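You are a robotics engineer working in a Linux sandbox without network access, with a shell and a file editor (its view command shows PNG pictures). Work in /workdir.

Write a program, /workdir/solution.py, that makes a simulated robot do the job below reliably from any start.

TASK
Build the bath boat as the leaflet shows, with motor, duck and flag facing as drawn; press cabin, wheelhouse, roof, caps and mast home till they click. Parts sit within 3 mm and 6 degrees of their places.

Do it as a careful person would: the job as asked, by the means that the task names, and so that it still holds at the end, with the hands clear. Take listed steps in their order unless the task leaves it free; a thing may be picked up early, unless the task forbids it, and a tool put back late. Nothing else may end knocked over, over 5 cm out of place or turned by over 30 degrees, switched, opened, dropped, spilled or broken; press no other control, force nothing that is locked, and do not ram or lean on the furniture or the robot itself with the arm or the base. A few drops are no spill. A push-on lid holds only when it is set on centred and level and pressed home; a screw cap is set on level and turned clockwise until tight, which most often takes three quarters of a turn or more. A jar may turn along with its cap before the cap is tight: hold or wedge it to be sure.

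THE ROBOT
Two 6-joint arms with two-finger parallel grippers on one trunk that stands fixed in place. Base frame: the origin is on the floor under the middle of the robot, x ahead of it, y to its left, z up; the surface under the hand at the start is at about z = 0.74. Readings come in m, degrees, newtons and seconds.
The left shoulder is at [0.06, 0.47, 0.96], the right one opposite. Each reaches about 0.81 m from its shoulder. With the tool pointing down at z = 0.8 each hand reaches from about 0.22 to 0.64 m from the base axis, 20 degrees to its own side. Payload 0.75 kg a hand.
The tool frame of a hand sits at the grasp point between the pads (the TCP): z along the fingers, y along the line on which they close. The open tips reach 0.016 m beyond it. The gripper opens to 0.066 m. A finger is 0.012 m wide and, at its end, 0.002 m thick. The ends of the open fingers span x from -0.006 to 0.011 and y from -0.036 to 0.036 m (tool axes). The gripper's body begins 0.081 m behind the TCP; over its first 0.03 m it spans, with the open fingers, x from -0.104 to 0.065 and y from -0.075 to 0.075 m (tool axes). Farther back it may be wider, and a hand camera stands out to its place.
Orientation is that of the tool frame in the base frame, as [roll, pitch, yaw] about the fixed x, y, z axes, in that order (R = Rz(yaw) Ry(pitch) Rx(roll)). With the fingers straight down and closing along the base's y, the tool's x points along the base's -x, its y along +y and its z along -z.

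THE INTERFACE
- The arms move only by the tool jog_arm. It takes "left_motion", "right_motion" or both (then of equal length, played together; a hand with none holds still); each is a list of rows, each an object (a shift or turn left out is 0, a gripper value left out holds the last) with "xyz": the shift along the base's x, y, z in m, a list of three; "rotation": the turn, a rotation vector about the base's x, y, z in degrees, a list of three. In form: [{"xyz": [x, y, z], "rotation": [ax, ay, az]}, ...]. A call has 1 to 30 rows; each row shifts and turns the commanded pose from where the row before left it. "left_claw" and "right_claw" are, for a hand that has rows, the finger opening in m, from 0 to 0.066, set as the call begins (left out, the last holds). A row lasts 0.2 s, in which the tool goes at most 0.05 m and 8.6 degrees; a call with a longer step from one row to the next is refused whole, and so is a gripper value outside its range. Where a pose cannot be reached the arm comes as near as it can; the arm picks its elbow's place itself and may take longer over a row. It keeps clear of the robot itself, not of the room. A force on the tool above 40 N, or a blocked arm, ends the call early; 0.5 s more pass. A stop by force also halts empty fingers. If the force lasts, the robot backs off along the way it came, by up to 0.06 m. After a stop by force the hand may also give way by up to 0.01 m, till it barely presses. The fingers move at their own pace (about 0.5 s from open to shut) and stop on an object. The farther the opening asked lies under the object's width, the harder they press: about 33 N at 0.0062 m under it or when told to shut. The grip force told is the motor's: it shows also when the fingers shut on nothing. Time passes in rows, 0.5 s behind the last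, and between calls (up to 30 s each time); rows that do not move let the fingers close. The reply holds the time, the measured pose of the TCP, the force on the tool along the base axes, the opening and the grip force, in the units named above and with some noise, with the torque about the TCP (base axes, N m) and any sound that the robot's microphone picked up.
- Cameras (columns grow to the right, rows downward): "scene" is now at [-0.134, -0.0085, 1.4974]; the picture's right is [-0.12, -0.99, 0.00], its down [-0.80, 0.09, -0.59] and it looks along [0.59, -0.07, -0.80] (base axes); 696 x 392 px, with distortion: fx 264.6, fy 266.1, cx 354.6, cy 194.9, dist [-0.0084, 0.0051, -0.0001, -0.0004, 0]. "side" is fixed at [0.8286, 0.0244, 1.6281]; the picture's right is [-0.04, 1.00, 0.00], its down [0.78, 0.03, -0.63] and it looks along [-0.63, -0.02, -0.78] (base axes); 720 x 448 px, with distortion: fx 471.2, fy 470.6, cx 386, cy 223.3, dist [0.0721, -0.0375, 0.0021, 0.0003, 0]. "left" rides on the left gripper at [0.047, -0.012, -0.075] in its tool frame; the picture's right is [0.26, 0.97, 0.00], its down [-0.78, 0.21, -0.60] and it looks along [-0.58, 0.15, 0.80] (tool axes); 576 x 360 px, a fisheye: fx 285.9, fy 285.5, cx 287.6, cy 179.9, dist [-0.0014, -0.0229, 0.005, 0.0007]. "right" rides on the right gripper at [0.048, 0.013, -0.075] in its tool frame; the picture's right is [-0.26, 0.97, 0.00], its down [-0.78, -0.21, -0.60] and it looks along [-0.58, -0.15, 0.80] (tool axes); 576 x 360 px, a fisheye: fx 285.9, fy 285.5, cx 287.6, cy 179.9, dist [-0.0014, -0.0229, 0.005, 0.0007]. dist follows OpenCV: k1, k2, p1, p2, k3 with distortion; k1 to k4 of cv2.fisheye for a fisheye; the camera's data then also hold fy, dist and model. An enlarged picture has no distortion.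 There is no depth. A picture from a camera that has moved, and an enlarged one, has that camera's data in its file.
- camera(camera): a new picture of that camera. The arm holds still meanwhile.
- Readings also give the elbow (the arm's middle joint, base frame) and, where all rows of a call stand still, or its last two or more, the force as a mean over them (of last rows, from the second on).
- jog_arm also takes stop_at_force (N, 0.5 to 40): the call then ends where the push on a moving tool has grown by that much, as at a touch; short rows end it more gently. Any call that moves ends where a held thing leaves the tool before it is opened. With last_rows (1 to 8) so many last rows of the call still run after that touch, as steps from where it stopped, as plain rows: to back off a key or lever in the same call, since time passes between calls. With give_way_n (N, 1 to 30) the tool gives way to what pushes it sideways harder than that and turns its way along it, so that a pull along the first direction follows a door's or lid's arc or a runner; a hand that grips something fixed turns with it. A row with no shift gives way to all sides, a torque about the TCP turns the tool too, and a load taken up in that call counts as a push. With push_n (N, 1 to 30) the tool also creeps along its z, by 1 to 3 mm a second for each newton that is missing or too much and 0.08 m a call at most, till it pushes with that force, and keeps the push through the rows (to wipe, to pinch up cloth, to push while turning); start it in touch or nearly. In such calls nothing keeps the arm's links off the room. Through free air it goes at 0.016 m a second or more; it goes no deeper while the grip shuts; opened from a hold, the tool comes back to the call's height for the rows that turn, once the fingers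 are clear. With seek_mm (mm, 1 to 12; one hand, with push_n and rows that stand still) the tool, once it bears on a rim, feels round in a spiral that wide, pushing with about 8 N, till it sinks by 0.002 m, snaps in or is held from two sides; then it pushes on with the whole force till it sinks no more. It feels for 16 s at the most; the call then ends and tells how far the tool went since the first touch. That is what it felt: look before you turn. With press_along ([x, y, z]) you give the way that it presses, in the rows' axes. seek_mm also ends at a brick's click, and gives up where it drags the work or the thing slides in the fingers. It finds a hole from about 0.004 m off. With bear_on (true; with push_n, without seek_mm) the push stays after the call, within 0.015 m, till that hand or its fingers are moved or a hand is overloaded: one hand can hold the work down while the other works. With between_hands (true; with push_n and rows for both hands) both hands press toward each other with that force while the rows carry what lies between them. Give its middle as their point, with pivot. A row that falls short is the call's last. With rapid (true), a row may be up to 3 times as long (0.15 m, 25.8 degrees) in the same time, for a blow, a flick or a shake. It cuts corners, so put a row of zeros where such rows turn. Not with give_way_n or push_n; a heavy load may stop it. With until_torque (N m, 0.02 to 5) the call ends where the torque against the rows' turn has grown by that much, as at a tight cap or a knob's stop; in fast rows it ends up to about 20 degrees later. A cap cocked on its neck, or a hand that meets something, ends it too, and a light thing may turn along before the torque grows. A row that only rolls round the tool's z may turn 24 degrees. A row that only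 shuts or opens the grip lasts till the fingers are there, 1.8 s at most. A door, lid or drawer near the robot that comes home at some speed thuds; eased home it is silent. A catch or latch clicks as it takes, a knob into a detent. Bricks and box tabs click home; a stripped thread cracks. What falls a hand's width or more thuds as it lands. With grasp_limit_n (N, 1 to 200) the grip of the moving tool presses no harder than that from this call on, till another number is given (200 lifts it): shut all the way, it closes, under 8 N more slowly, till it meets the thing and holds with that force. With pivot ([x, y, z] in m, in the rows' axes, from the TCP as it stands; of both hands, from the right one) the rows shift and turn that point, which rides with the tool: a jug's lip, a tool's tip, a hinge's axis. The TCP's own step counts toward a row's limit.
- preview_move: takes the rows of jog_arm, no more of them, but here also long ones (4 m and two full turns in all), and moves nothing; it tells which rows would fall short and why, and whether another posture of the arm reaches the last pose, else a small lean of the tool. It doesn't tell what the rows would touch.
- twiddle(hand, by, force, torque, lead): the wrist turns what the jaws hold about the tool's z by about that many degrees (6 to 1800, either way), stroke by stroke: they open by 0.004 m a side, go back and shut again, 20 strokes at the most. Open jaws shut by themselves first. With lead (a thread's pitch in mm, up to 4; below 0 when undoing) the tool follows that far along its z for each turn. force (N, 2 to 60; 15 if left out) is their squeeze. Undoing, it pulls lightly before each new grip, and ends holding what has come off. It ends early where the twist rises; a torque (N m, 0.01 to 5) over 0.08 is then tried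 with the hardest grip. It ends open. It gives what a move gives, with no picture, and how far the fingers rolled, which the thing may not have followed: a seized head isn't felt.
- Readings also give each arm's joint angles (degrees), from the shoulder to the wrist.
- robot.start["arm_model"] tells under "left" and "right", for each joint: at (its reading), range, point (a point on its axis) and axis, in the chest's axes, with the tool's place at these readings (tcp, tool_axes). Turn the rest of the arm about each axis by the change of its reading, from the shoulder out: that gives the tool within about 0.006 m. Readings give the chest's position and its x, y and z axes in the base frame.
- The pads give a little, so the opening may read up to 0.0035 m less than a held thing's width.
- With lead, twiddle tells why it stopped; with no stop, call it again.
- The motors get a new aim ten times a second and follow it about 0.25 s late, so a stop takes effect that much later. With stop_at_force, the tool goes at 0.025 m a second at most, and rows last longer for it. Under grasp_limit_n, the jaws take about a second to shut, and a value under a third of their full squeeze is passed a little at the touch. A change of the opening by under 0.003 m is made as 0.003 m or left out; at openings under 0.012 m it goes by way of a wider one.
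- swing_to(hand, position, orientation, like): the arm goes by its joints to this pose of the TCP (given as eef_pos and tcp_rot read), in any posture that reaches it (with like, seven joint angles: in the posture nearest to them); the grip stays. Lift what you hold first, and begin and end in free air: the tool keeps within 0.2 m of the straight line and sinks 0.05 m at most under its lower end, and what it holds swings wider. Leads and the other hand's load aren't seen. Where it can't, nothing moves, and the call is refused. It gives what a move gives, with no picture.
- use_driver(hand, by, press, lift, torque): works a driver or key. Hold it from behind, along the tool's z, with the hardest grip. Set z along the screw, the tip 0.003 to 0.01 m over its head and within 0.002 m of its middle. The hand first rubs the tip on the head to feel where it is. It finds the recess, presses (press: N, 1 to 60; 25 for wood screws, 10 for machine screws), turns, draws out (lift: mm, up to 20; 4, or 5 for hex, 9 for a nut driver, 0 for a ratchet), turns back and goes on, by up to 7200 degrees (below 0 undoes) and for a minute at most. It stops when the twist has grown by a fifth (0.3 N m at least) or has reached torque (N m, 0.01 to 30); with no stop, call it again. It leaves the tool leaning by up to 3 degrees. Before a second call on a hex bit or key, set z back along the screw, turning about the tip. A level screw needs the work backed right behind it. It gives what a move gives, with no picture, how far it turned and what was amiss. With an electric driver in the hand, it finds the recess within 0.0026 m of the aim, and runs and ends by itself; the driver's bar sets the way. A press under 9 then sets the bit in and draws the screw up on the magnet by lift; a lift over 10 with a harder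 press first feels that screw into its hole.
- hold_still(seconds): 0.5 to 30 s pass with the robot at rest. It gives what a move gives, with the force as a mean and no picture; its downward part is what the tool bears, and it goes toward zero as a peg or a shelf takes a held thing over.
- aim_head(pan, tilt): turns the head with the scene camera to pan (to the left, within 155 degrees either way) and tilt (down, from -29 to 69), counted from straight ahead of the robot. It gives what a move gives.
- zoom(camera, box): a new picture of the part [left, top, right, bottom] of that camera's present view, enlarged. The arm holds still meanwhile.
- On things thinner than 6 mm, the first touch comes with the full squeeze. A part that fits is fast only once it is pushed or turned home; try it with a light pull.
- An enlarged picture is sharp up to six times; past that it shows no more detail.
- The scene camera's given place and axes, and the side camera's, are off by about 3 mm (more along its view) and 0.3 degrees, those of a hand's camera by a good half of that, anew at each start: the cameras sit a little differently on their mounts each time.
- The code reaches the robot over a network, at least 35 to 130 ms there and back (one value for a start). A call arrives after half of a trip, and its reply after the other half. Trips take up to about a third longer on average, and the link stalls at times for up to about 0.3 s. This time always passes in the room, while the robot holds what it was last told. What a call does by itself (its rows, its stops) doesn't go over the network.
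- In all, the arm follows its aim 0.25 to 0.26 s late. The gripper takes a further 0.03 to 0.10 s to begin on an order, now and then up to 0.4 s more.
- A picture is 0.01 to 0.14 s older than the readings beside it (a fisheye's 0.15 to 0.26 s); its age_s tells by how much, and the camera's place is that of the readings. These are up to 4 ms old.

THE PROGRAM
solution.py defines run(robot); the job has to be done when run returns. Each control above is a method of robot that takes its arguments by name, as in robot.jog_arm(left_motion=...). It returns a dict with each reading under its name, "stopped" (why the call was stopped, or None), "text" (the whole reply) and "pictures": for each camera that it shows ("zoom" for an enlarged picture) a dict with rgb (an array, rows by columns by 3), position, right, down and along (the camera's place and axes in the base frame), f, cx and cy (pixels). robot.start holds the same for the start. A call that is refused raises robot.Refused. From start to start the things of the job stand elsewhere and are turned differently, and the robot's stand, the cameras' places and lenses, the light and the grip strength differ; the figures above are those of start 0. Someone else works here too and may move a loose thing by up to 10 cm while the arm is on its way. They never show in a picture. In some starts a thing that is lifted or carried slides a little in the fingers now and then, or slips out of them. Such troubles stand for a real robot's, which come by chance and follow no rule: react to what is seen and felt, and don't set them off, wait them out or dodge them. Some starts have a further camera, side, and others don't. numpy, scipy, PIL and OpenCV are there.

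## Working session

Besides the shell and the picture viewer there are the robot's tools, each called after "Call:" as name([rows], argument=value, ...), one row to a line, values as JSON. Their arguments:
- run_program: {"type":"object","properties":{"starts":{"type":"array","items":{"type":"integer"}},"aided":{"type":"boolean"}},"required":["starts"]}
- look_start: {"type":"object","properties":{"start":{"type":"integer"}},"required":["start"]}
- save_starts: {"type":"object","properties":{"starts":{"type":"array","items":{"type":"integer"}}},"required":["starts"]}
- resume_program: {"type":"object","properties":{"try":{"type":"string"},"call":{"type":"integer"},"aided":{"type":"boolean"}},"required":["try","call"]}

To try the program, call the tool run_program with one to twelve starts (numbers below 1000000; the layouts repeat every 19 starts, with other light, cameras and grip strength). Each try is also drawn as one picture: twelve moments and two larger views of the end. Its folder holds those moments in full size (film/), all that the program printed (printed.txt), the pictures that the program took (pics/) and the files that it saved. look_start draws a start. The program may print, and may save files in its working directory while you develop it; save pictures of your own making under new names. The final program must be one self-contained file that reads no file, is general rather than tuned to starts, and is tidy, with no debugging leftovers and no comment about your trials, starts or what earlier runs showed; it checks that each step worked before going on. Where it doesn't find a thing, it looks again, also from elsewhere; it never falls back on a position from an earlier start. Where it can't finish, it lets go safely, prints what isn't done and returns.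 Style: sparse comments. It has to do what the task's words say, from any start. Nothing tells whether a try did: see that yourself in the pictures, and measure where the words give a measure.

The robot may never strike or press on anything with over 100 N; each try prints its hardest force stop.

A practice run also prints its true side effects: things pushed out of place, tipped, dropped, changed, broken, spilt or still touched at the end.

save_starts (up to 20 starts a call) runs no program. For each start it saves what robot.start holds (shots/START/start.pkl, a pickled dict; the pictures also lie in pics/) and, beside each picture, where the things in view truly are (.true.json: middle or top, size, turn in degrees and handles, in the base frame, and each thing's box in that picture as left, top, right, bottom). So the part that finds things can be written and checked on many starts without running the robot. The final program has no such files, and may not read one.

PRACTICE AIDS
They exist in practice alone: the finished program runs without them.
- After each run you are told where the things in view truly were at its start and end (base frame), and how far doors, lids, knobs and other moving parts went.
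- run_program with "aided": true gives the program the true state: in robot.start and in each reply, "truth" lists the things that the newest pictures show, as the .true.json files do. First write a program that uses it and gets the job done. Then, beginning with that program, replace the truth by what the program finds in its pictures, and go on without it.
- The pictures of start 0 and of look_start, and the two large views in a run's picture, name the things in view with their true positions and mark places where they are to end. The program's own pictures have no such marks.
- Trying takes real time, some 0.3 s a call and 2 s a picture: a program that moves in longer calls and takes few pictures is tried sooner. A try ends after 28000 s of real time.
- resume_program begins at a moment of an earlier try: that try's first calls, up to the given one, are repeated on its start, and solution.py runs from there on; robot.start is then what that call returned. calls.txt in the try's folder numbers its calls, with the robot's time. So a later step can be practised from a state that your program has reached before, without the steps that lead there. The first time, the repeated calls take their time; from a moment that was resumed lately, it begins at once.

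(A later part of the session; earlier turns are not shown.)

```bash
cd /workdir; ls; wc -l src/*.py; cat src/a_math.py src/b_shape.py
```

```text
an1.py
an2.py
an3.py
an4.py
an5.py
arm1.pkl
arm1.py
armfit.py
calib0.py
calib1.py
col0.py
col1.py
det1.py
dev.py
ds.py
exp
fingfit.py
fitall.py
hull0.pkl
kin0.py
mont.py
par.json
parfit.py
parts0.pkl
pics
plan1.py
plot.py
runs
shots
showtrue.py
solution.py
src
start0
t.py
tri.py
truthlib.py
  100 src/a_math.py
  100 src/b_shape.py
   59 src/c_colour.py
  258 src/c_parts.py
  195 src/d_view.py
  112 src/e_fit.py
  107 src/f_find.py
   57 src/k_kin.py
  127 src/l_belief.py
  235 src/m_plan.py
 1350 total
import functools
import itertools
import math

import cv2
import numpy as np
from scipy.linalg import block_diag
from scipy.ndimage import gaussian_filter
from scipy.spatial import ConvexHull, Delaunay, cKDTree
from scipy.spatial.transform import Rotation

MM = 0.001
DEG = math.pi / 180
EX, EY, EZ = np.eye(3)


def unit(v):
    v = np.asarray(v, float)
    return v / np.maximum(np.linalg.norm(v, axis=-1, keepdims=True), 1e-12)


def rot(v):
    return cv2.Rodrigues(np.asarray(v, float).reshape(3, 1).copy())[0]


def rotvec(R):
    return Rotation.from_matrix(R).as_rotvec()


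def rx(a):
    c, s = math.cos(a), math.sin(a)
    return np.array([[1, 0, 0], [0, c, -s], [0, s, c]])


def ry(a):
    c, s = math.cos(a), math.sin(a)
    return np.array([[c, 0, s], [0, 1, 0], [-s, 0, c]])


def rz(a):
    c, s = math.cos(a), math.sin(a)
    return np.array([[c, -s, 0], [s, c, 0], [0, 0, 1]])


def pose(p=(0, 0, 0), R=None):
    T = np.eye(4)
    T[:3, 3] = p
    if R is not None:
        T[:3, :3] = R
    return T


def inv(T):
    return pose(-T[:3, :3].T @ T[:3, 3], T[:3, :3].T)


def apply(T, P):
    return P @ T[:3, :3].T + T[:3, 3]


def shifted(T, d):
    return pose(T[:3, 3] + d, T[:3, :3])


def gap(A, B):
    """Shift and turn that take pose A to pose B."""
    return np.r_[B[:3, 3] - A[:3, 3], rotvec(B[:3, :3] @ A[:3, :3].T)]


def moved(T, d):
    return pose(T[:3, 3] + d[:3], rot(d[3:]) @ T[:3, :3])


def norm(v):
    return float(np.linalg.norm(v))


def angle(a, b):
    return math.acos(float(np.clip(unit(a) @ unit(b), -1, 1)))


def wrap(a):
    return (a + math.pi) % (2 * math.pi) - math.pi


def heading(T):
    return math.atan2(T[1, 0], T[0, 0])


def align(a, b):
    """Smallest rotation that takes direction a to direction b."""
    axis = np.cross(unit(a), unit(b))
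    if norm(axis) < 1e-9:
        axis = np.cross(a, EX if abs(unit(a)[0]) < 0.9 else EY)
    return rot(unit(axis) * angle(a, b))


def skew(v):
    return np.array([[0, -v[2], v[1]], [v[2], 0, -v[0]], [-v[1], v[0], 0]])


# ---------------------------------------------------------------- shapes (drawn in mm)

BLUE, GREEN, RED, WHITE, BROWN, YELLOW, ORANGE, BLACK, STEEL, NAVY, WOOD, GREY, HAND, ANY = range(14)


def rect(x0, x1, y0, y1):
    return np.array([[x0, y0], [x1, y0], [x1, y1], [x0, y1]], float)


def square(half, x=0.0, y=0.0):
    return rect(x - half, x + half, y - half, y + half)


def circle(r, x=0.0, y=0.0, n=32):
    a = np.arange(n) * 2 * math.pi / n
    r = r * (1 + (math.pi / n) ** 2 / 3)
    return np.c_[x + r * np.cos(a), y + r * np.sin(a)]


def level(outline, z):
    return np.c_[outline, np.full(len(outline), float(z))]


class Shape:
    """A surface of flat quadrilaterals, with the creases and colours a camera sees of it."""

    def __init__(self):
        self.corners, self.colours, self.keys = [], [], []

    def face(self, points, colour, key=None):
        self.corners.append([points[min(i, len(points) - 1)] for i in range(4)])
        self.colours.append(colour)
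        self.keys.append(key)

    def loft(self, rings, colour, T=None, smooth=False):
        rings = [apply(T, r) for r in rings] if T is not None else rings
        n, first = len(rings[0]), len(self.keys)
        for k, (a, b) in enumerate(zip(rings, rings[1:])):
            for i in range(n):
                j = (i + 1) % n
                tint = colour(k, i) if callable(colour) else colour
                flat = n < 12 or abs(np.cross(a[1] - a[0], a[2] - a[0]) @ (b[0] - a[0])) < 1e-9
                self.face([a[i], a[j], b[j], b[i]], tint,
                          (first, tint) if smooth else None if flat else (first, k, tint))
        return self

    def cover(self, outline, z, colour, holes=(), up=True, T=None):
        points = np.vstack([outline, *holes])
        for corners in Delaunay(points).simplices:
            mid = tuple(points[corners].mean(0))
            if all(cv2.pointPolygonTest(h.astype(np.float32), mid, False) < 0 for h in holes):
                P = level(points[corners], z)[::1 if up else -1]
                self.face(P if T is None else apply(T, P), colour)
        return self

    def prism(self, sections, colour, T=None):
        self.loft([level(o, z) for o, z in sections], colour, T)
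        self.cover(*sections[0], colour, up=False, T=T)
        return self.cover(*sections[-1], colour, T=T)

    def box(self, x0, x1, y0, y1, z0, z1, colour, T=None):
        return self.prism([(rect(x0, x1, y0, y1), z0), (rect(x0, x1, y0, y1), z1)], colour, T)

    def lathe(self, profile, colour, T=None, smooth=False, n=32):
        return self.loft([level(circle(r, n=n), z) for r, z in profile], colour, T, smooth)

    def done(self):
        raw = np.array(self.corners, float)
        normals = np.cross(raw[:, 2] - raw[:, 0], raw[:, 3] - raw[:, 1])
        self.areas = np.linalg.norm(normals, axis=1) / 2 * MM * MM
        self.normals = unit(normals)
        self.colours = np.array(self.colours)
        planes = np.round(np.c_[self.normals * 50, (self.normals * raw[:, 0]).sum(1) * 5 + 0.013])
        names = {}
        self.patches = np.array([names.setdefault(key or (*plane, c), len(names))
                                 for key, plane, c in zip(self.keys, planes.tolist(), self.colours)])
        _, self.firsts, index = np.unique(np.round(raw.reshape(-1, 3), 3), axis=0,
                                          return_index=True, return_inverse=True)
        self.points = raw.reshape(-1, 3)[self.firsts] * MM
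        self.quads = index.reshape(-1, 4)
        self.offsets = (self.normals * self.points[self.quads[:, 0]]).sum(1)
        sides = {}
        for f, quad in enumerate(self.quads.tolist()):
            for a, b in zip(quad, quad[1:] + quad[:1]):
                if a != b:
                    sides.setdefault((min(a, b), max(a, b)), []).append(f)
        self.edges = np.array([(*ends, faces[i], faces[min(i + 1, len(faces) - 1)])
                               for ends, faces in sides.items() for i in range(0, len(faces), 2)])
        f, g = self.edges[:, 2:].T
        self.creased = (self.patches[f] != self.patches[g]) | (f == g)
        self.low, self.high = self.points.min(0), self.points.max(0)
        self.middle = (self.low + self.high) / 2
        self.radius = float(np.linalg.norm(self.points - self.middle, axis=1).max())
        self.convex = self.points[ConvexHull(self.points).vertices]
        return self


def middle(shape, T):
    return apply(T, shape.middle)
```

```bash
cd /workdir; cat src/c_colour.py src/c_parts.py
```

```text
# ---------------------------------------------------------------- colours

# Red, green, blue in plain light; log gloss; spread of brightness; share in deep shade.
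PAINTS = {
    BLUE: (59, 101, 161, -3.6, 0.45, 0.4), GREEN: (68, 129, 61, -4.1, 0.45, 0.35),
    RED: (155, 37, 24, -4.2, 0.5, 0.5), WHITE: (202, 183, 160, -3.6, 0.5, 0.3),
    BROWN: (124, 77, 53, -4.8, 0.45, 0.2), YELLOW: (177, 127, 9, -4.3, 0.45, 0.5),
    ORANGE: (191, 96, 20, -4.0, 0.42, 0.5), BLACK: (46, 41, 37, -5.0, 0.8, 0.25),
    STEEL: (125, 115, 105, -3.6, 0.9, 0.15), NAVY: (38, 57, 73, -4.8, 0.45, 0.3),
    WOOD: (168, 122, 78, -5.5, 0.45, 0.12), GREY: (126, 116, 106, -3.9, 0.42, 0.12),
    HAND: (34, 29, 24, -6.5, 0.65, 0.45)}
BINS = 48
PAINT_WEIGHT = 0.15


def exposure_gain(rgb):
    r, g, b = rgb[::7, ::7].reshape(-1, 3).T + 1.0
    wood = (r > 1.1 * g) & (r < 1.6 * g) & (g > 1.3 * b) & (g < 1.9 * b) & (g > 70)
    return float(np.clip(130 / np.percentile(g[wood], 70), 0.55, 1.4)) if wood.mean() > 0.1 else 1.0


def colour_bin(rgb):
    i = (np.sqrt(np.clip(rgb, 0, 255) / 255) * (BINS - 1) + 0.5).astype(np.int32)
    return (i[..., 0] * BINS + i[..., 1]) * BINS + i[..., 2]


@functools.lru_cache(None)
def colour_odds():
    """For each paint and pixel colour: log odds of that paint against the usual background."""
    chance = np.random.default_rng(1)
    n, u = chance.normal(size=(60000, 6)), chance.random((60000, 3))
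    density = []
    for *rgb, gloss, wide, deep in PAINTS.values():
        shade = np.clip(1 - u[:, 0] / deep, 0, 1)
        warm = 0.6 * deep * u[:, 1] ** 3 + 0.4 * shade * u[:, 2] + 0.11 * n[:, 4]
        light = np.exp((wide * n[:, 0] - 3.5 * shade ** 2)[:, None] + 0.055 * n[:, 1:4] + np.outer(warm, [1, 0, -1.15]))
        glare = np.outer(np.exp(np.minimum(gloss + 1.3 * n[:, 5], -0.3)), [1.2, 1, 0.85])
        seen = 255 * np.minimum(((np.array(rgb) / 255) ** 2.2 + glare) * light, 1) ** (1 / 2.2)
        counts = np.bincount(colour_bin(seen), minlength=BINS ** 3).reshape(BINS, BINS, BINS) / len(n)
        density.append((0.9 * gaussian_filter(counts, 0.7) + 0.1 * gaussian_filter(counts, 2.0)).ravel() + 1e-7)
    density = np.array(density)
    density[STEEL] += 0.25 * (density[WOOD] - density[STEEL])
    usual = 0.3 * density[WOOD] + 0.3 * density[GREY] + 0.4 * density.mean(0) + 1e-6
    odds = np.clip(np.log(density / usual), -4, 2.5)
    return np.vstack([odds, np.zeros(BINS ** 3)]).astype(np.float32)


def colour_agreement(view, line, colours):
    """How well the paints expected on the two sides suit an edge at each place of these lines."""
    bins = colour_bin(view.sample(view.smooth, line))
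    odds = colour_odds()
    before, after = bins[:, :-6], bins[:, 6:]
    a, b = colours.T[:, :, None]
    right = odds[a, before] + odds[b, after]
    spill = np.where(a == b, 0, np.maximum(odds[a, after] - odds[b, after], 0)
                     + np.maximum(odds[b, before] - odds[a, before], 0))
    return 0.12 + 0.88 / (1 + np.exp(-1.2 * (np.minimum(right, 1.0) + 2.0 - 1.3 * spill)))


# ---------------------------------------------------------------- the kit

def hull_shape():
    half = [(-80, -42), (55.4, -42), (85.5, -35), (110.5, -19)]
    outline = np.array(half + [(125.4, 0)] + [(x, -y) for x, y in half[::-1]])
    pockets = [rect(-47.1, -13.1, -13, 13), circle(12, 18.2)]
    s = Shape().loft([level(outline, 0), level(outline, 30)], BLUE)
    s.cover(outline, 30, BLUE, pockets).cover(outline, 0, BLUE, up=False)
    for pocket in pockets:
        s.loft([level(pocket, 30), level(pocket, 14)], BLUE).cover(pocket, 14, BLUE)
    for x, y in itertools.product((-56.9, 40.9), (-21.7, 21.7)):
        s.prism([(square(2.95, x, y), 30), (square(2.95, x, y), 34.2), (square(1.5, x, y), 37.3)], BLUE)
    s.lathe([(7.7, 30), (7.7, 45.9), (4.4, 45.9), (4.4, 30), (0, 30)], BLUE, pose([90.6, 0, 0]))
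    for y in ((-32.1, -26.2), (26.2, 32.1)):
        s.box(-125.7, -80, *y, 12.8, 31.1, BLUE)
        for foot, tip in (((-125.7, -116.2), (-125.7, -119)), ((-108.9, -99.5), (-106.1, -99.5))):
            s.prism([(rect(*foot, *y), 31.1), (rect(*foot, *y), 40.1), (rect(*tip, *y), 45.3)], BLUE)
    rail = outline + 0.55 * unit(outline - np.c_[np.minimum(outline[:, 0], 70), np.zeros(9)])
    rail[[0, -1], 0] += 1.5
    for a, b in zip(rail, rail[1:]):
        s.lathe([(1.2, 0), (1.2, norm(b - a))], WHITE, pose([*a, 22.3], align(EZ, np.r_[b - a, 0])), n=12)
    return s


def motor_shape():
    body = rect(-16, 16, -12, 12)
    gear = circle(1, n=24) * np.where(np.arange(24) % 2, 5.0, 6.5)[:, None] - [7.8, 0]
    s = Shape().prism([(rect(-14.5, 14.5, -10.5, 10.5), 0), (body, 3), (body, 30)], GREEN)
    return s.loft([level(gear, 30), level(gear, 32.3), level(0 * gear - [7.8, 0], 32.3)], WHITE)


def ballast_shape():
    return Shape().lathe([(0, 0), (9.5, 0), (11, 1.5), (11, 28.6), (9.5, 30.1), (0, 30.1)], STEEL)


def wheel_shape():
    s = Shape().lathe([(5.5, -19), (5.5, 19)], RED, n=16)
    for T in (None, pose(R=rx(math.pi))):
        s.lathe([(0, 19.1), (27, 19.1), (27, 22), (0, 22)], RED, T, n=40)
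        s.lathe([(3, 22), (3, 34.5), (2.4, 35), (0, 35)], STEEL, T, n=16)
    for k in range(8):
        s.box(4, 26, -1, 1, -19.1, 19.1, RED, pose(R=rz(k * 45 * DEG)))
    return s


def cabin_shape():
    outer, inner = rect(-55, 55, -28, 28), rect(-52.3, 52.3, -25.3, 25.3)
    s = Shape().loft([level(inner, 23), level(inner, 0), level(outer, 0), level(outer, 26)], WHITE)
    s.cover(outer, 26, WHITE).cover(inner, 23, WHITE, up=False)
    for x in (-40, -10):
        s.lathe([(3.9, 26), (3.9, 78), (2.8, 79.2), (0, 79.2)], WHITE, pose([x, 0, 0]), n=20)
    for x, side in itertools.product(range(-40, 41, 20), (1, -1)):
        s.lathe([(5, 0), (0, 0)], NAVY, pose([x, side * 28.2, 13], rx(-side * 90 * DEG)), n=16)
    return s


def deck_shape():
    corners = np.repeat([[52, 23], [-52, 23], [-52, -23], [52, -23]], 5, 0)
    a = (np.arange(20) // 5 + np.arange(20) % 5 / 4) * 90 * DEG
    outline = corners + 6 * np.c_[np.cos(a), np.sin(a)]
    holes = [circle(4.5, x, n=20) for x in (-40, -10)]
    s = Shape().loft([level(outline, 0), level(outline, 8)], BROWN, smooth=True)
    s.cover(outline, 8, BROWN, holes).cover(outline, 0, BROWN, holes, up=False)
    for hole in holes:
        s.loft([level(hole, 8), level(hole, 0)], BROWN)
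    s.prism([(square(14, 30.7), 8), (square(14, 30.7), 11.7), (square(12.3, 30.7), 13.5)], BROWN)
    return s.lathe([(3, 13.5), (3, 20.8), (1.7, 22), (0, 22)], BROWN, pose([30.7, 0, 0]), n=16)


def duck_shape():
    s = Shape().lathe([(0, 9), (3.4, 9), (3.4, 1), (4.4, 0), (8.3, 0), (8.3, 1)], YELLOW, n=24)
    s.lathe([(8.3, 1), (8.3, 8.5), (7.9, 12), (5.5, 14.6), (4, 15)], YELLOW, smooth=True, n=24)
    s.lathe([(4, 14.5), (6.6, 16.5), (7.1, 19), (6.6, 21.6), (4.2, 24.4)], YELLOW, smooth=True, n=24)
    s.lathe([(0, 24.4), (5.3, 24.4), (5.3, 27), (0, 27)], WHITE, n=24)
    for y in (-3.6, 3.6):
        s.lathe([(0, -1), (0.8, -0.5), (0.8, 0.5), (0, 1)], BLACK, pose([5.7, y, 21.2]), smooth=True, n=8)
    return s.box(5, 11.5, -2.8, 2.8, 17.2, 19.3, ORANGE)


def wheelhouse_shape():
    s = Shape()
    for low, high in ((0, 16), (36.2, 42)):
        s.loft([level(square(a), z) for a, z in ((14.4, low), (17, low), (17, high), (14.4, high), (14.4, low))], WHITE)
    for k in range(4):
        s.box(13.1, 17, 13.1, 17, 16, 36.2, WHITE, pose(R=rz(k * 90 * DEG)))
    return s


def roof_shape():
    s = Shape().prism([(square(20), 6.4), (square(20), 13.8), (square(18.8), 15)], RED)
    return s.prism([(square(12.5), 0), (square(14), 2), (square(14), 6.4)], RED)


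def funnel_shape():
    profile = [(5.5, 0), (11, 0), (11, 12.8), (11, 23.2), (11, 36), (5.5, 36), (4.6, 35), (4.6, 1), (5.5, 0)]
    return Shape().lathe(profile, lambda k, _: RED if k == 2 else BLACK)


def cap_shape():
    profile = [(0, 9.5), (4.2, 9.5), (4.2, 1), (5.2, 0), (12, 0), (12, 11.9), (11, 13), (8, 13), (0, 13)]
    return Shape().lathe(profile, lambda k, _: BLACK if k == 7 else ORANGE)


def ring_shape():
    profile = [(13 + 4.85 * math.cos(a), 5 + 4.85 * math.sin(a)) for a in np.arange(17) * 22.5 * DEG]
    return Shape().lathe(profile, lambda _, i: WHITE if i % 9 < 3 else ORANGE, smooth=True, n=36)


def mast_shape():
    flag = np.array([[-3.6, 70.4], [-3.6, 90], [-28.1, 80]])
    s = Shape().lathe([(0, 0), (2.6, 0), (3.9, 1.2), (3.9, 38), (8.5, 38), (8.5, 52), (3.9, 52),
                       (3.9, 91.4), (3.3, 92), (0, 92)], WHITE, n=20)
    return s.prism([(flag, -0.3), (flag, 0.3)], GREEN, pose(R=rx(90 * DEG)))


def board_shape(rails):
    s = Shape().box(-135, 135, -125, 125, 0, 8, GREY)
    if rails:
        return s.box(50, 100, 88, 92, 8, 14, GREY).box(50, 100, 48, 52, 8, 14, GREY)
    return s.lathe([(8.5, 8), (8.5, 24), (4.5, 24), (4.5, 8)], GREY, pose([93, -86, 0]), n=16)


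def tray_shape():
    s = Shape().box(-130, 130, -84, 84, 0, 8, WHITE)
    for y in (-63, -21, 21, 63):
        s.box(-103, -72, y - 7, y + 7, 8, 20, ANY)
    return s


def leaflet_shape():
    return Shape().prism([(rect(0, 3, -210, 210), z) for z in range(0, 298, 27)], WHITE, pose([0, 0, 1.5], ry(30 * DEG)))


# A finger's sections: z, then from and to along the tool's x, and outward from its pad.
FINGER = np.array([(-81, -12, 30, 6, 27), (-61, -22, 31, 6, 28), (-56, -24, 32.5, 6, 28), (-51, -23, 28.5, 6, 28),
                   (-46, -22, 23.5, 6, 28), (-41, -21.2, 20.2, 5.5, 27), (-25, -15.6, 17.0, 3.96, 19.86),
                   (16, -1.2, 8.85, 0, 1.55)])


def finger_shape(side):
    s = Shape().prism([(rect(a, b, *sorted((side * c, side * d))), z) for z, a, b, c, d in FINGER], HAND).done()
    s.edges = s.edges[s.points[s.edges[:, :2], 2].min(1) > -0.026]
    s.creased = np.zeros(len(s.edges), bool)
    return s


def slab(profile, y0, y1):
    """A block of the hand, from its outline in the tool's x and z."""
    outline = np.array(profile, float)
    outline = outline[ConvexHull(outline).vertices]
    return Shape().prism([(outline, -y1), (outline, -y0)], HAND, pose(R=rx(90 * DEG))).done()


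FINGERS = {side: finger_shape(side) for side in (1, -1)}
HOUSING = [slab([(-27, -81), (40, -81), (46, -108), (-32, -108)], -77, 77),
           slab([(-36, -108), (24, -108), (30, -210), (-30, -210)], -30, 30),
           slab([(-102, -97), (-112, -121), (-72, -143), (-33, -136), (-33, -120)], -24, 24)]
LENS = {side: slab([(57, -68), (67, -84), (48, -100), (38, -84)], -13 * side - 14, -13 * side + 14) for side in (1, -1)}
TABLE_TOP = Shape().box(0, 1200, -1000, 1000, 700, 739, WOOD).done()
STAND = Shape().box(-240, 178, -605, 605, 600, 835, HAND).done()


def tipped(lean, side=0):
    """The direction, in a part's own axes, that points down when it lies so."""
    return rz(side * DEG) @ np.array([math.sin(lean * DEG), 0, -math.cos(lean * DEG)])


def about(point, R):
    return pose(np.multiply(point, MM), R) @ pose(np.multiply(point, -MM))


class Grip:
    """Where the fingertips pinch a part, along which line, and how wide it is there."""

    def __init__(self, point, axis, width, builds=True, cost=0.0):
        self.point, self.axis, self.width = np.multiply(point, MM), np.array(axis, float), width * MM
        self.builds, self.cost = builds, cost


def all_round(z, width, **more):
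    return [Grip([0, 0, z], rz(a * DEG) @ EY, width, **more) for a in range(0, 180, 15)]


def both_ways(z, along_x, along_y, **more):
    return [Grip([0, 0, z], EX, along_x, **more), Grip([0, 0, z], EY, along_y, **more)]


class Kind:
    """rests: how it can lie, best way first. folds: turns about z in which it looks the same, and in which it fits.

    twins: turns after which it looks nearly the same."""

    def __init__(self, name, shape, paint, grips=(), rests=((0, 0),), folds=(1, 1), flips=False, twins=()):
        self.name, self.shape, self.paint, self.grips = name, shape.done(), paint, grips
        self.rests = [tipped(*rest) for rest in rests]
        self.folds, self.twins, self.rolls = folds[0], twins, len(grips) >= 12
        self.fits = [pose(R=rz(2 * math.pi * k / folds[1])) for k in range(folds[1])]
        if flips:
            self.fits += [S @ about(self.shape.middle / MM, rx(math.pi)) for S in self.fits]


def spins(*degrees):
    return [pose(R=rz(a * DEG)) for a in degrees]


SIDES = [(90, a) for a in range(0, 360, 90)]
HULL = Kind("hull", hull_shape(), BLUE,
            [Grip([-2.4, 0, 24], EX, 21.4)] + [Grip([18.2, y, 24], EY, 32, cost=0.5) for y in (-26, 26)])
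MOTOR = Kind("motor", motor_shape(), GREEN, both_ways(21.5, 32, 24) + both_ways(16, 32, 24, builds=False),
             [(0, 0), *SIDES, (180, 0)],
             twins=[about([0, 0, 15], ry(a * 90 * DEG) @ rz(b * math.pi)) for a in range(4) for b in (0, 1)][1:])
BALLAST = Kind("ballast", ballast_shape(), STEEL,
               all_round(21.5, 22) + all_round(8.5, 22) + all_round(15, 22, builds=False),
               [(0, 0), (90, 0)], (24, 24), True)
WHEEL = Kind("paddle wheel", wheel_shape(), RED,
             [Grip(rz(a * DEG) @ [19.5, 0, 0], EZ, 44) for a in range(0, 360, 15)]
             + all_round(29, 6, builds=False) + all_round(-29, 6, builds=False),
             [(90, 0), (90, 22), (26, 0), (26, 22)], (8, 24), True, spins(15, 30))
CABIN = Kind("cabin", cabin_shape(), WHITE,
             [Grip([0, 0, 14], EY, 56)] + [Grip([-25, 0, z], EX, 37.8, builds=False) for z in (40, 52)],
             [(0, 0), (90, 90), (90, 270)], twins=spins(180))
DECK = Kind("deck", deck_shape(), BROWN, [Grip([x, 0, 5], EY, 58, cost=abs(x) / 20) for x in (0, -20, 20)]
            + [Grip([30.7, 0, 19.3], rz(a * DEG) @ EX, 6, builds=False) for a in (0, -25, 25)],
            twins=spins(180))
DUCK = Kind("duck", duck_shape(), YELLOW, all_round(6, 16.6) + all_round(9, 16.6, builds=False),
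            [(0, 0)] + [(97, a) for a in range(60, 301, 60)], twins=spins(*range(30, 360, 30)))
WHEELHOUSE = Kind("wheelhouse", wheelhouse_shape(), WHITE, both_ways(10, 34, 34), [(0, 0), (90, 0), (180, 0)], (4, 4),
                  twins=[about([0, 0, 21], rx(math.pi))])
ROOF = Kind("roof", roof_shape(), RED, both_ways(10.5, 40, 40), [(0, 0), (90, 0), (180, 0)], (4, 4))
FUNNEL = Kind("funnel", funnel_shape(), BLACK, all_round(22, 22) + all_round(14, 22), [(0, 0), (90, 0)], (24, 24), True)
CAP = Kind("cap", cap_shape(), ORANGE, all_round(6, 24) + all_round(9, 24, cost=0.3),
           [(0, 0), (90, 0), (180, 0)], (24, 24))
RING = Kind("life ring", ring_shape(), ORANGE, all_round(5, 35.7) + all_round(6.3, 35.7, cost=1.0), [(0, 0)], (4, 24), True, spins(30, 60))
MAST = Kind("mast", mast_shape(), WHITE,
            all_round(45, 17) + [grip for z in (27, 61) for grip in all_round(z, 7.8, builds=False, cost=1.0)],
            [(90, a) for a in (80, 110, 250, 280)], twins=spins(*range(40, 360, 40)))
BOARDS = [Kind("board", board_shape(rails), GREY) for rails in (True, False)]
TRAY = Kind("cable tray", tray_shape(), WHITE)
LEAFLET = Kind("leaflet", leaflet_shape(), WHITE)


class Seat:
    """Where a part belongs on its mate, from how far above that it engages, and whether it clicks."""

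    def __init__(self, kind, mate, place, entry, clicks=False, R=None):
        self.kind, self.mate, self.local = kind, mate, pose(np.multiply(place, MM), R)
        self.entry, self.clicks = entry * MM, clicks


STEPS = [Seat(MOTOR, HULL, (-30.1, 0, 14), 16), Seat(BALLAST, HULL, (18.2, 0, 14), 16),
         Seat(WHEEL, HULL, (-112.5, 0, 34.1), 14, R=rx(90 * DEG)), Seat(CABIN, HULL, (-8, 0, 30), 8, True),
         Seat(DECK, CABIN, (0, 0, 26), 53), Seat(DUCK, DECK, (30.7, 0, 13.5), 8.5),
         Seat(WHEELHOUSE, DECK, (30.7, 0, 8), 6, True), Seat(ROOF, WHEELHOUSE, (0, 0, 35.6), 6.4, True),
         Seat(FUNNEL, CABIN, (-40, 0, 34), 45), Seat(FUNNEL, CABIN, (-10, 0, 34), 45),
         Seat(CAP, CABIN, (-40, 0, 70), 9.2, True), Seat(CAP, CABIN, (-10, 0, 70), 9.2, True),
         Seat(RING, HULL, (90.6, 0, 30), 16), Seat(MAST, HULL, (90.6, 0, 30), 16, True)]
```

```bash
cd /workdir; cat src/d_view.py src/e_fit.py
```

```text
# ---------------------------------------------------------------- seeing

def spread(counts):
    """For runs of these lengths: which run each item is in, and its place in that run."""
    run = np.repeat(np.arange(len(counts)), counts)
    return run, np.arange(len(run)) - np.repeat(np.cumsum(counts) - counts, counts)


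class View:
    """An undistorted picture, and the pose of its camera (x right, y down, z ahead)."""

    def __init__(self, picture, T=None, gain=None):
        self.rgb = np.asarray(picture["rgb"])
        self.f = float(picture["f"])
        self.centre = np.array([picture["cx"], picture["cy"]], float) - 0.5
        self.size = np.array(self.rgb.shape[1::-1])
        self.T = camera_pose(picture) if T is None else T
        self.gain = gain or exposure_gain(self.rgb)
        self.smooth = cv2.GaussianBlur(self.rgb.astype(np.float32), (0, 0), 0.8) * self.gain
        self.cache = {}

    def reduced(self, k):
        k = 2 ** (round(2 * math.log2(max(1, k))) / 2)
        if k > 1 and k not in self.cache:
            cx, cy = (self.centre + 0.5) / k
            rgb = cv2.resize(self.rgb, None, fx=1 / k, fy=1 / k, interpolation=cv2.INTER_AREA)
            self.cache[k] = View(dict(rgb=rgb, f=self.f / k, cx=cx, cy=cy), self.T, self.gain)
        view = self.cache.get(k, self)
        view.T = self.T
        return view

    def bins(self):
        if "bins" not in self.cache:
            self.cache["bins"] = colour_bin(self.smooth)
        return self.cache["bins"]

    def project(self, P):
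        P = (P - self.T[:3, 3]) @ self.T[:3, :3]
        return P[..., :2] / np.maximum(P[..., 2:], 1e-3) * self.f + self.centre, P[..., 2]

    def ray(self, uv):
        d = (np.asarray(uv, float) - self.centre) / self.f
        return np.concatenate([d, np.ones_like(d[..., :1])], -1) @ self.T[:3, :3].T

    def on_plane(self, uv, z):
        d = self.ray(uv)
        return self.T[:3, 3] + d * ((z - self.T[2, 3]) / np.minimum(d[..., 2:], -1e-3))

    def holds(self, uv, border=0):
        return np.all((uv >= border) & (uv <= self.size - 1 - border), axis=-1)

    def sample(self, image, uv):
        return cv2.remap(image, uv.astype(np.float32), None, cv2.INTER_LINEAR,
                         borderMode=cv2.BORDER_REPLICATE)

    def grain(self):
        """Edge direction at each pixel as a doubled angle, fading out where the edge is faint."""
        if "grain" not in self.cache:
            gx, gy = (cv2.Sobel(self.smooth, cv2.CV_32F, *d, scale=1 / 8) for d in ((1, 0), (0, 1)))
            terms = np.dstack([(gx * gx - gy * gy).sum(2), 2 * (gx * gy).sum(2), (gx * gx + gy * gy).sum(2)])
            terms = cv2.GaussianBlur(terms, (0, 0), 0.7)
            self.cache["grain"] = (terms[..., 0] + 1j * terms[..., 1]) / (terms[..., 2] + 6 * self.noise() ** 2 + 36)
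        return self.cache["grain"]

    def noise(self):
        if "noise" not in self.cache:
            rows = self.smooth[::max(1, self.size[1] // 40)]
            step = np.linalg.norm(rows[:, 2:] - rows[:, :-2], axis=2) / 2
            self.cache["noise"] = max(0.3, float(np.percentile(step, 40)))
        return self.cache["noise"]


def camera_pose(picture):
    axes = np.array([picture["right"], picture["down"], picture["along"]]).T
    return pose(picture["position"], Rotation.from_matrix(axes).as_matrix())


def stitched(tiles):
    """One picture from enlargements of the same camera's view."""
    f = np.mean([t["f"] for t in tiles])
    spans = [(np.array([[0, 0], t["rgb"].shape[1::-1]]) - [t["cx"], t["cy"]]) * f / t["f"] for t in tiles]
    corner = np.floor(np.min(spans, (0, 1)))
    rgb = np.zeros((*np.ceil(np.max(spans, (0, 1)) - corner).astype(int)[::-1], 3), np.uint8)
    for tile, span in zip(tiles, spans):
        (x0, y0), (x1, y1) = np.round(span - corner).astype(int)
        k = tile["f"] / f
        start = (corner + [x0, y0] + 0.5) * k + [tile["cx"], tile["cy"]] - 0.5
        rgb[y0:y1, x0:x1] = cv2.warpAffine(tile["rgb"], np.c_[np.eye(2) * k, start], (x1 - x0, y1 - y0), None,
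                                           cv2.INTER_CUBIC | cv2.WARP_INVERSE_MAP, cv2.BORDER_REPLICATE)
    return dict(tiles[0], rgb=rgb, f=f, cx=-corner[0], cy=-corner[1])


class Drawing:
    """What a view would show of these (shape, pose) bodies, round the first `own` of them."""

    def __init__(self, view, bodies, own=1, limit=300):
        self.view, self.bodies, self.own = view, bodies, own
        self.seen = [view.project(apply(T, s.points)) for s, T in bodies]
        self.front = [s.normals @ apply(inv(T), view.T[:3, 3]) > s.offsets + 1e-7 for s, T in bodies]
        uv = np.vstack([uv for uv, _ in self.seen[:own]])
        self.corner = np.clip(np.floor(uv.min(0)) - 6, 0, view.size - 2)
        extent = np.clip(np.ceil(uv.max(0)) + 6, self.corner + 2, view.size) - self.corner
        self.scale = min(2.0, limit / math.sqrt(extent.prod()))
        self.w, self.h = (extent * self.scale).astype(int) + 1
        parts = []
        for k, ((s, _), (uv, z), front) in enumerate(zip(bodies, self.seen, self.front)):
            faces = np.flatnonzero(front & (z[s.quads].min(1) > 0.004))
            parts.append(((uv[s.quads[faces]] - self.corner) * self.scale, 1 / z[s.quads[faces]],
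                          np.full(len(faces), k), s.patches[faces] + 1000 * k, s.colours[faces]))
        uv, near, body, patch, colour = (np.concatenate(p) for p in zip(*parts))
        self.face, self.near = self.rasterise(uv, near)
        self.body, self.patch, self.colour = (np.r_[a, -1] for a in (body, patch, colour))

    def rasterise(self, uv, near):
        x, y = uv[..., 0], uv[..., 1]
        ax, ay, an = (v[:, 2] - v[:, 0] for v in (x, y, near))
        bx, by, bn = (v[:, 3] - v[:, 1] for v in (x, y, near))
        det = ax * by - ay * bx
        top = np.clip(np.ceil(y.min(1)), 0, self.h).astype(int)
        rows = np.clip(np.floor(y.max(1)) + 1, 0, self.h).astype(int) - top
        f, row = spread(np.where((np.abs(det) > 1e-6) & (x.max(1) >= 0) & (x.min(1) < self.w), rows, 0))
        row = row + top[f]
        x0, y0, x1, y1 = x[f], y[f], np.roll(x, -1, 1)[f], np.roll(y, -1, 1)[f]
        t = (row[:, None] - y0) / np.where(y1 == y0, 1e-12, y1 - y0)
        cut, crosses = x0 + t * (x1 - x0), (t >= 0) & (t <= 1)
        left = np.clip(np.ceil(np.where(crosses, cut, 1e9).min(1)), 0, self.w).astype(int)
        right = np.clip(np.floor(np.where(crosses, cut, -1e9).max(1)) + 1, 0, self.w).astype(int)
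        per_x, per_y = (an * by - ay * bn)[f] / det[f], (ax * bn - an * bx)[f] / det[f]
        start = near[f, 0] + per_x * (left - x0[:, 0]) + per_y * (row - y0[:, 0])
        span, i = spread(np.maximum(right - left, 0))
        keys = (((start[span] + per_x[span] * i) * 1e6).astype(np.int64) << 16) + (f + 1)[span]
        depth = np.zeros(self.h * self.w, np.int64)
        np.maximum.at(depth, (row * self.w + left)[span] + i, keys)
        depth = depth.reshape(self.h, self.w)
        return (depth & 0xFFFF) - 1, (depth >> 16) / 1e6

    def at(self, uv):
        x, y = np.moveaxis(np.round((uv - self.corner) * self.scale).astype(int), -1, 0)
        x, y = np.clip(x, 0, self.w - 1), np.clip(y, 0, self.h - 1)
        return self.face[y, x], 1 / np.maximum(self.near[y, x], 1e-3)

    def inside(self, count):
        """Evenly spread pixels of the own bodies, and their paints."""
        body = self.body[self.face]
        y, x = np.nonzero((body >= 0) & (body < self.own))
        pick = (np.arange(min(count, len(x))) * (0.618034 if len(x) > count else 1 / max(1, len(x))) % 1 * len(x)).astype(int)
        uv = np.c_[x[pick], y[pick]] / self.scale + self.corner
        return np.minimum(np.round(uv).astype(int), self.view.size - 1), self.colour[self.face[y[pick], x[pick]]]

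    def outline(self, count=400):
        """Evenly spaced points on the visible creases and contours."""
        found = []
        for k in range(self.own):
            (s, T), (uv, z), front = self.bodies[k], self.seen[k], self.front[k]
            a, b, f, g = s.edges.T
            e = np.flatnonzero(((s.creased & (front[f] | front[g])) | (front[f] != front[g]))
                               & (np.minimum(z[a], z[b]) > 0.01))
            found.append((apply(T, s.points[a[e]]), apply(T, s.points[b[e]]), uv[b[e]] - uv[a[e]],
                          np.full(len(e), k), e, s.patches[s.edges[e, 2:]] + 1000 * k))
        A, B, run, body, edge, beside = (np.concatenate(p) for p in zip(*found))
        lengths = np.linalg.norm(run, axis=1)
        ends = np.cumsum(lengths)
        marks = np.arange(0.3, lengths.sum(), max(1.0, lengths.sum() / (5 * count)))
        e = np.searchsorted(ends, marks)
        t = 1 - (ends[e] - marks) / lengths[e]
        P = A[e] + t[:, None] * (B[e] - A[e])
        uv, z = self.view.project(P)
        across = run[e][:, ::-1] * [1, -1] / lengths[e, None]
        pixel = max(1.0, 1 / self.scale)
        face, depth = self.at(uv[:, None] + across[:, None] * (pixel * np.array([-1.1, 1.1, -3.5, 3.5]))[:, None])
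        slack = 0.0002 + 3 * pixel * z / self.view.f
        patch, behind = self.patch[face[:, :2]], (depth[:, :2] - z[:, None]) / slack[:, None]
        mine = (patch[:, :, None] == beside[e, None]).any(2) & (np.abs(behind) < 1 + 0.004 / slack[:, None])
        ok = self.view.holds(uv, 3) & (patch[:, 0] != patch[:, 1]) & (mine | (behind > -1.5)).all(1)
        ok &= (mine | ((np.abs(behind) < 1) & (self.body[face[:, :2]] == body[e, None]))).any(1)
        ok &= ((self.colour[face] != HAND) | (self.body[face] < self.own)).all(1)
        keep = np.flatnonzero(ok)
        keep = keep[np.linspace(0, len(keep) - 1, min(count, len(keep))).astype(int)]
        e = e[keep]
        return Outline(P[keep], unit(B[e] - A[e]), self.colour[face[keep, 2:]], body[e], edge[e], t[keep],
                       patch[keep] == self.patch[face[keep, 2:]])


class Outline:
    def __init__(self, P, along, colours, body, edge, t, alone):
        self.P, self.along, self.colours, self.body = P, along, colours, body
        self.edge, self.t, self.alone = edge, t, alone

    def locate(self, view, T=np.eye(4)):
        P = apply(T, self.P)
        uv, z = view.project(P)
        run = unit(view.project(P + 1e-4 * self.along @ T[:3, :3].T)[0] - uv)
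        return P, uv, z, run[:, ::-1] * [1, -1]


def edge_candidates(view, uv, across, reach, colours=None, keep=4):
    """The likeliest edges along each point's normal: their offsets in pixels and their weights."""
    steps = np.arange(-reach - 3, reach + 4, dtype=float)
    line = uv[:, None] + across[:, None] * steps[:, None]
    side = across[:, None, ::-1] * [1.3, -1.3]
    a, b = view.sample(view.smooth, line + side), view.sample(view.smooth, line - side)
    profile = (a + b + view.sample(view.smooth, line)) / 3
    rise = np.linalg.norm(profile[:, 2:] - profile[:, :-2], axis=2) / 2
    drift = np.linalg.norm((a - b)[:, 1:-1], axis=2) / 2.6
    before, here, after = rise[:, 1:-3], rise[:, 2:-2], rise[:, 3:-1]
    floor = 2.2 * view.noise() + 0.5
    weight = here ** 2 / (here ** 2 + floor ** 2) * (here / (here + 6)) ** 0.5
    weight *= (here ** 2 / (here ** 2 + drift[:, 2:-2] ** 2 + 1e-6)) ** 4
    weight *= (here >= before) & (here > after) & view.holds(line[:, 3:-3], 1)
    if colours is not None:
        weight *= colour_agreement(view, line, colours)
    offset = steps[3:-3] + 0.5 * (before - after) / np.minimum(before - 2 * here + after, -1e-6)
    best = np.argsort(-weight, 1)[:, :keep]
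    weight = np.take_along_axis(weight, best, 1)
    return np.where(weight > 0, np.take_along_axis(offset, best, 1), 0), weight


def sensitivity(view, P, uv, z, across, pivot):
    """Pixels along each normal per shift and turn of the bodies about the pivot."""
    n = np.c_[across, -(across * (uv - view.centre)).sum(1) / view.f] * (view.f / z)[:, None]
    n = n @ view.T[:3, :3].T
    return np.c_[n, np.cross(P - pivot, n)]


def best_shift(view, bodies, others, reach):
    """The shift in the picture, within reach pixels, at which edges and paints suit these bodies best.

    Returns its score and the bodies turned about the camera to lie there."""
    drawing = Drawing(view, bodies + others, len(bodies), 70)
    outline = drawing.outline(90)
    if len(outline.P) < 15:
        return -9.0, bodies
    _, uv, _, across = outline.locate(view)
    spots, paints = drawing.inside(70)
    steps = np.arange(-reach, reach + 1)

    def around(image, uv):
        x, y = (np.clip(np.round(uv[:, k, None]).astype(int) + steps, 0, view.size[k] - 1) for k in (0, 1))
        return image.take(y[:, :, None] * view.size[0] + x[:, None, :])

    doubled = (across[:, 0] - 1j * across[:, 1]) ** 2
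    score = np.einsum("nyx,n->yx", around(view.grain(), uv), doubled.astype(np.complex64)).real / len(uv)
    score += PAINT_WEIGHT * colour_odds().take(around(view.bins(), spots) + paints[:, None, None] * BINS ** 3).mean(0)
    y, x = np.unravel_index(score.argmax(), score.shape)
    M = about(view.T[:3, 3] / MM, align(view.ray(uv.mean(0)), view.ray(uv.mean(0) + steps[[x, y]])))
    return float(score.max()), [(s, M @ T) for s, T in bodies]


class Fit:
    """Moves a group of bodies, as one, until their outline lies on the picture's edges.

    doubt is how far off they may be: a covariance of three shifts and three turns about the first one's middle."""

    def __init__(self, view, bodies, doubt, others=(), reach=8, guess=None, count=300):
        self.start, self.others = bodies, list(others)
        self.pivot = middle(*bodies[0])
        self.prior = np.linalg.inv(doubt)
        self.change, self.information = np.zeros(6), np.zeros((6, 6))
        self.edges, self.paint, self.length = 0.0, -4.0, 0
        if guess is not None:
            shape, T = bodies[0]
            self.change = np.r_[middle(shape, guess) - self.pivot, gap(T, guess)[3:]]
        rounds = [(view.reduced(k), 5, count // 2) for k in (8, 4, 4, 2) if reach > 3.5 * k]
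        rounds += [(view, r, count) for r in (6, 3)[reach < 5:]]
        if all(self.step(*r) for r in rounds):
            spots, paints = self.drawing.inside(1500)
            self.paint = float(colour_odds()[paints, view.bins()[spots[:, 1], spots[:, 0]]].mean())

    @property
    def score(self):
        return self.edges + PAINT_WEIGHT * self.paint

    @property
    def bodies(self):
        M = pose(self.pivot + self.change[:3], rot(self.change[3:])) @ pose(-self.pivot)
        return [(s, M @ T) for s, T in self.start]

    @property
    def T(self):
        return self.bodies[0][1]

    def step(self, view, reach, count):
        self.drawing = Drawing(view, self.bodies + self.others, len(self.start), 130 if reach > 4 else 260)
        self.outline = o = self.drawing.outline(count)
        self.length = len(o.P)
        if self.length < 12:
            self.edges = 0.0
            return False
        P, uv, z, across = o.locate(view)
        offset, weight = edge_candidates(view, uv, across, reach, o.colours)
        J = sensitivity(view, P, uv, z, across, self.pivot + self.change[:3])
        trust = np.where(o.alone.all(1), 1.0, 0.5) * min(1.0, 60 / len(P))
        x = np.zeros(6)
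        for blur in np.geomspace(reach * 0.55, max(0.6, reach * 0.13), 9):
            near = weight * np.exp(-0.5 * ((offset - (J @ x)[:, None]) / blur) ** 2)
            total = near.sum(1) + 1e-9
            target = (near * offset).sum(1) / total
            w = trust * total / (total + 0.12) / blur ** 2
            self.information = J.T @ (J * w[:, None])
            x = np.linalg.solve(self.information + self.prior, J.T @ (w * target) - self.prior @ self.change)
        self.change = np.r_[self.change[:3] + x[:3], rotvec(rot(x[3:]) @ rot(self.change[3:]))]
        self.J, self.weights, self.residual = J, w, target - J @ x
        matched = (weight * np.exp(-0.5 * ((offset - (J @ x)[:, None]) / 0.9) ** 2)).max(1)
        plain = np.where(o.colours[:, 0] == o.colours[:, 1], 0.5, 1.0) * trust
        self.edges = float(matched @ plain / plain.sum())
        return True
```

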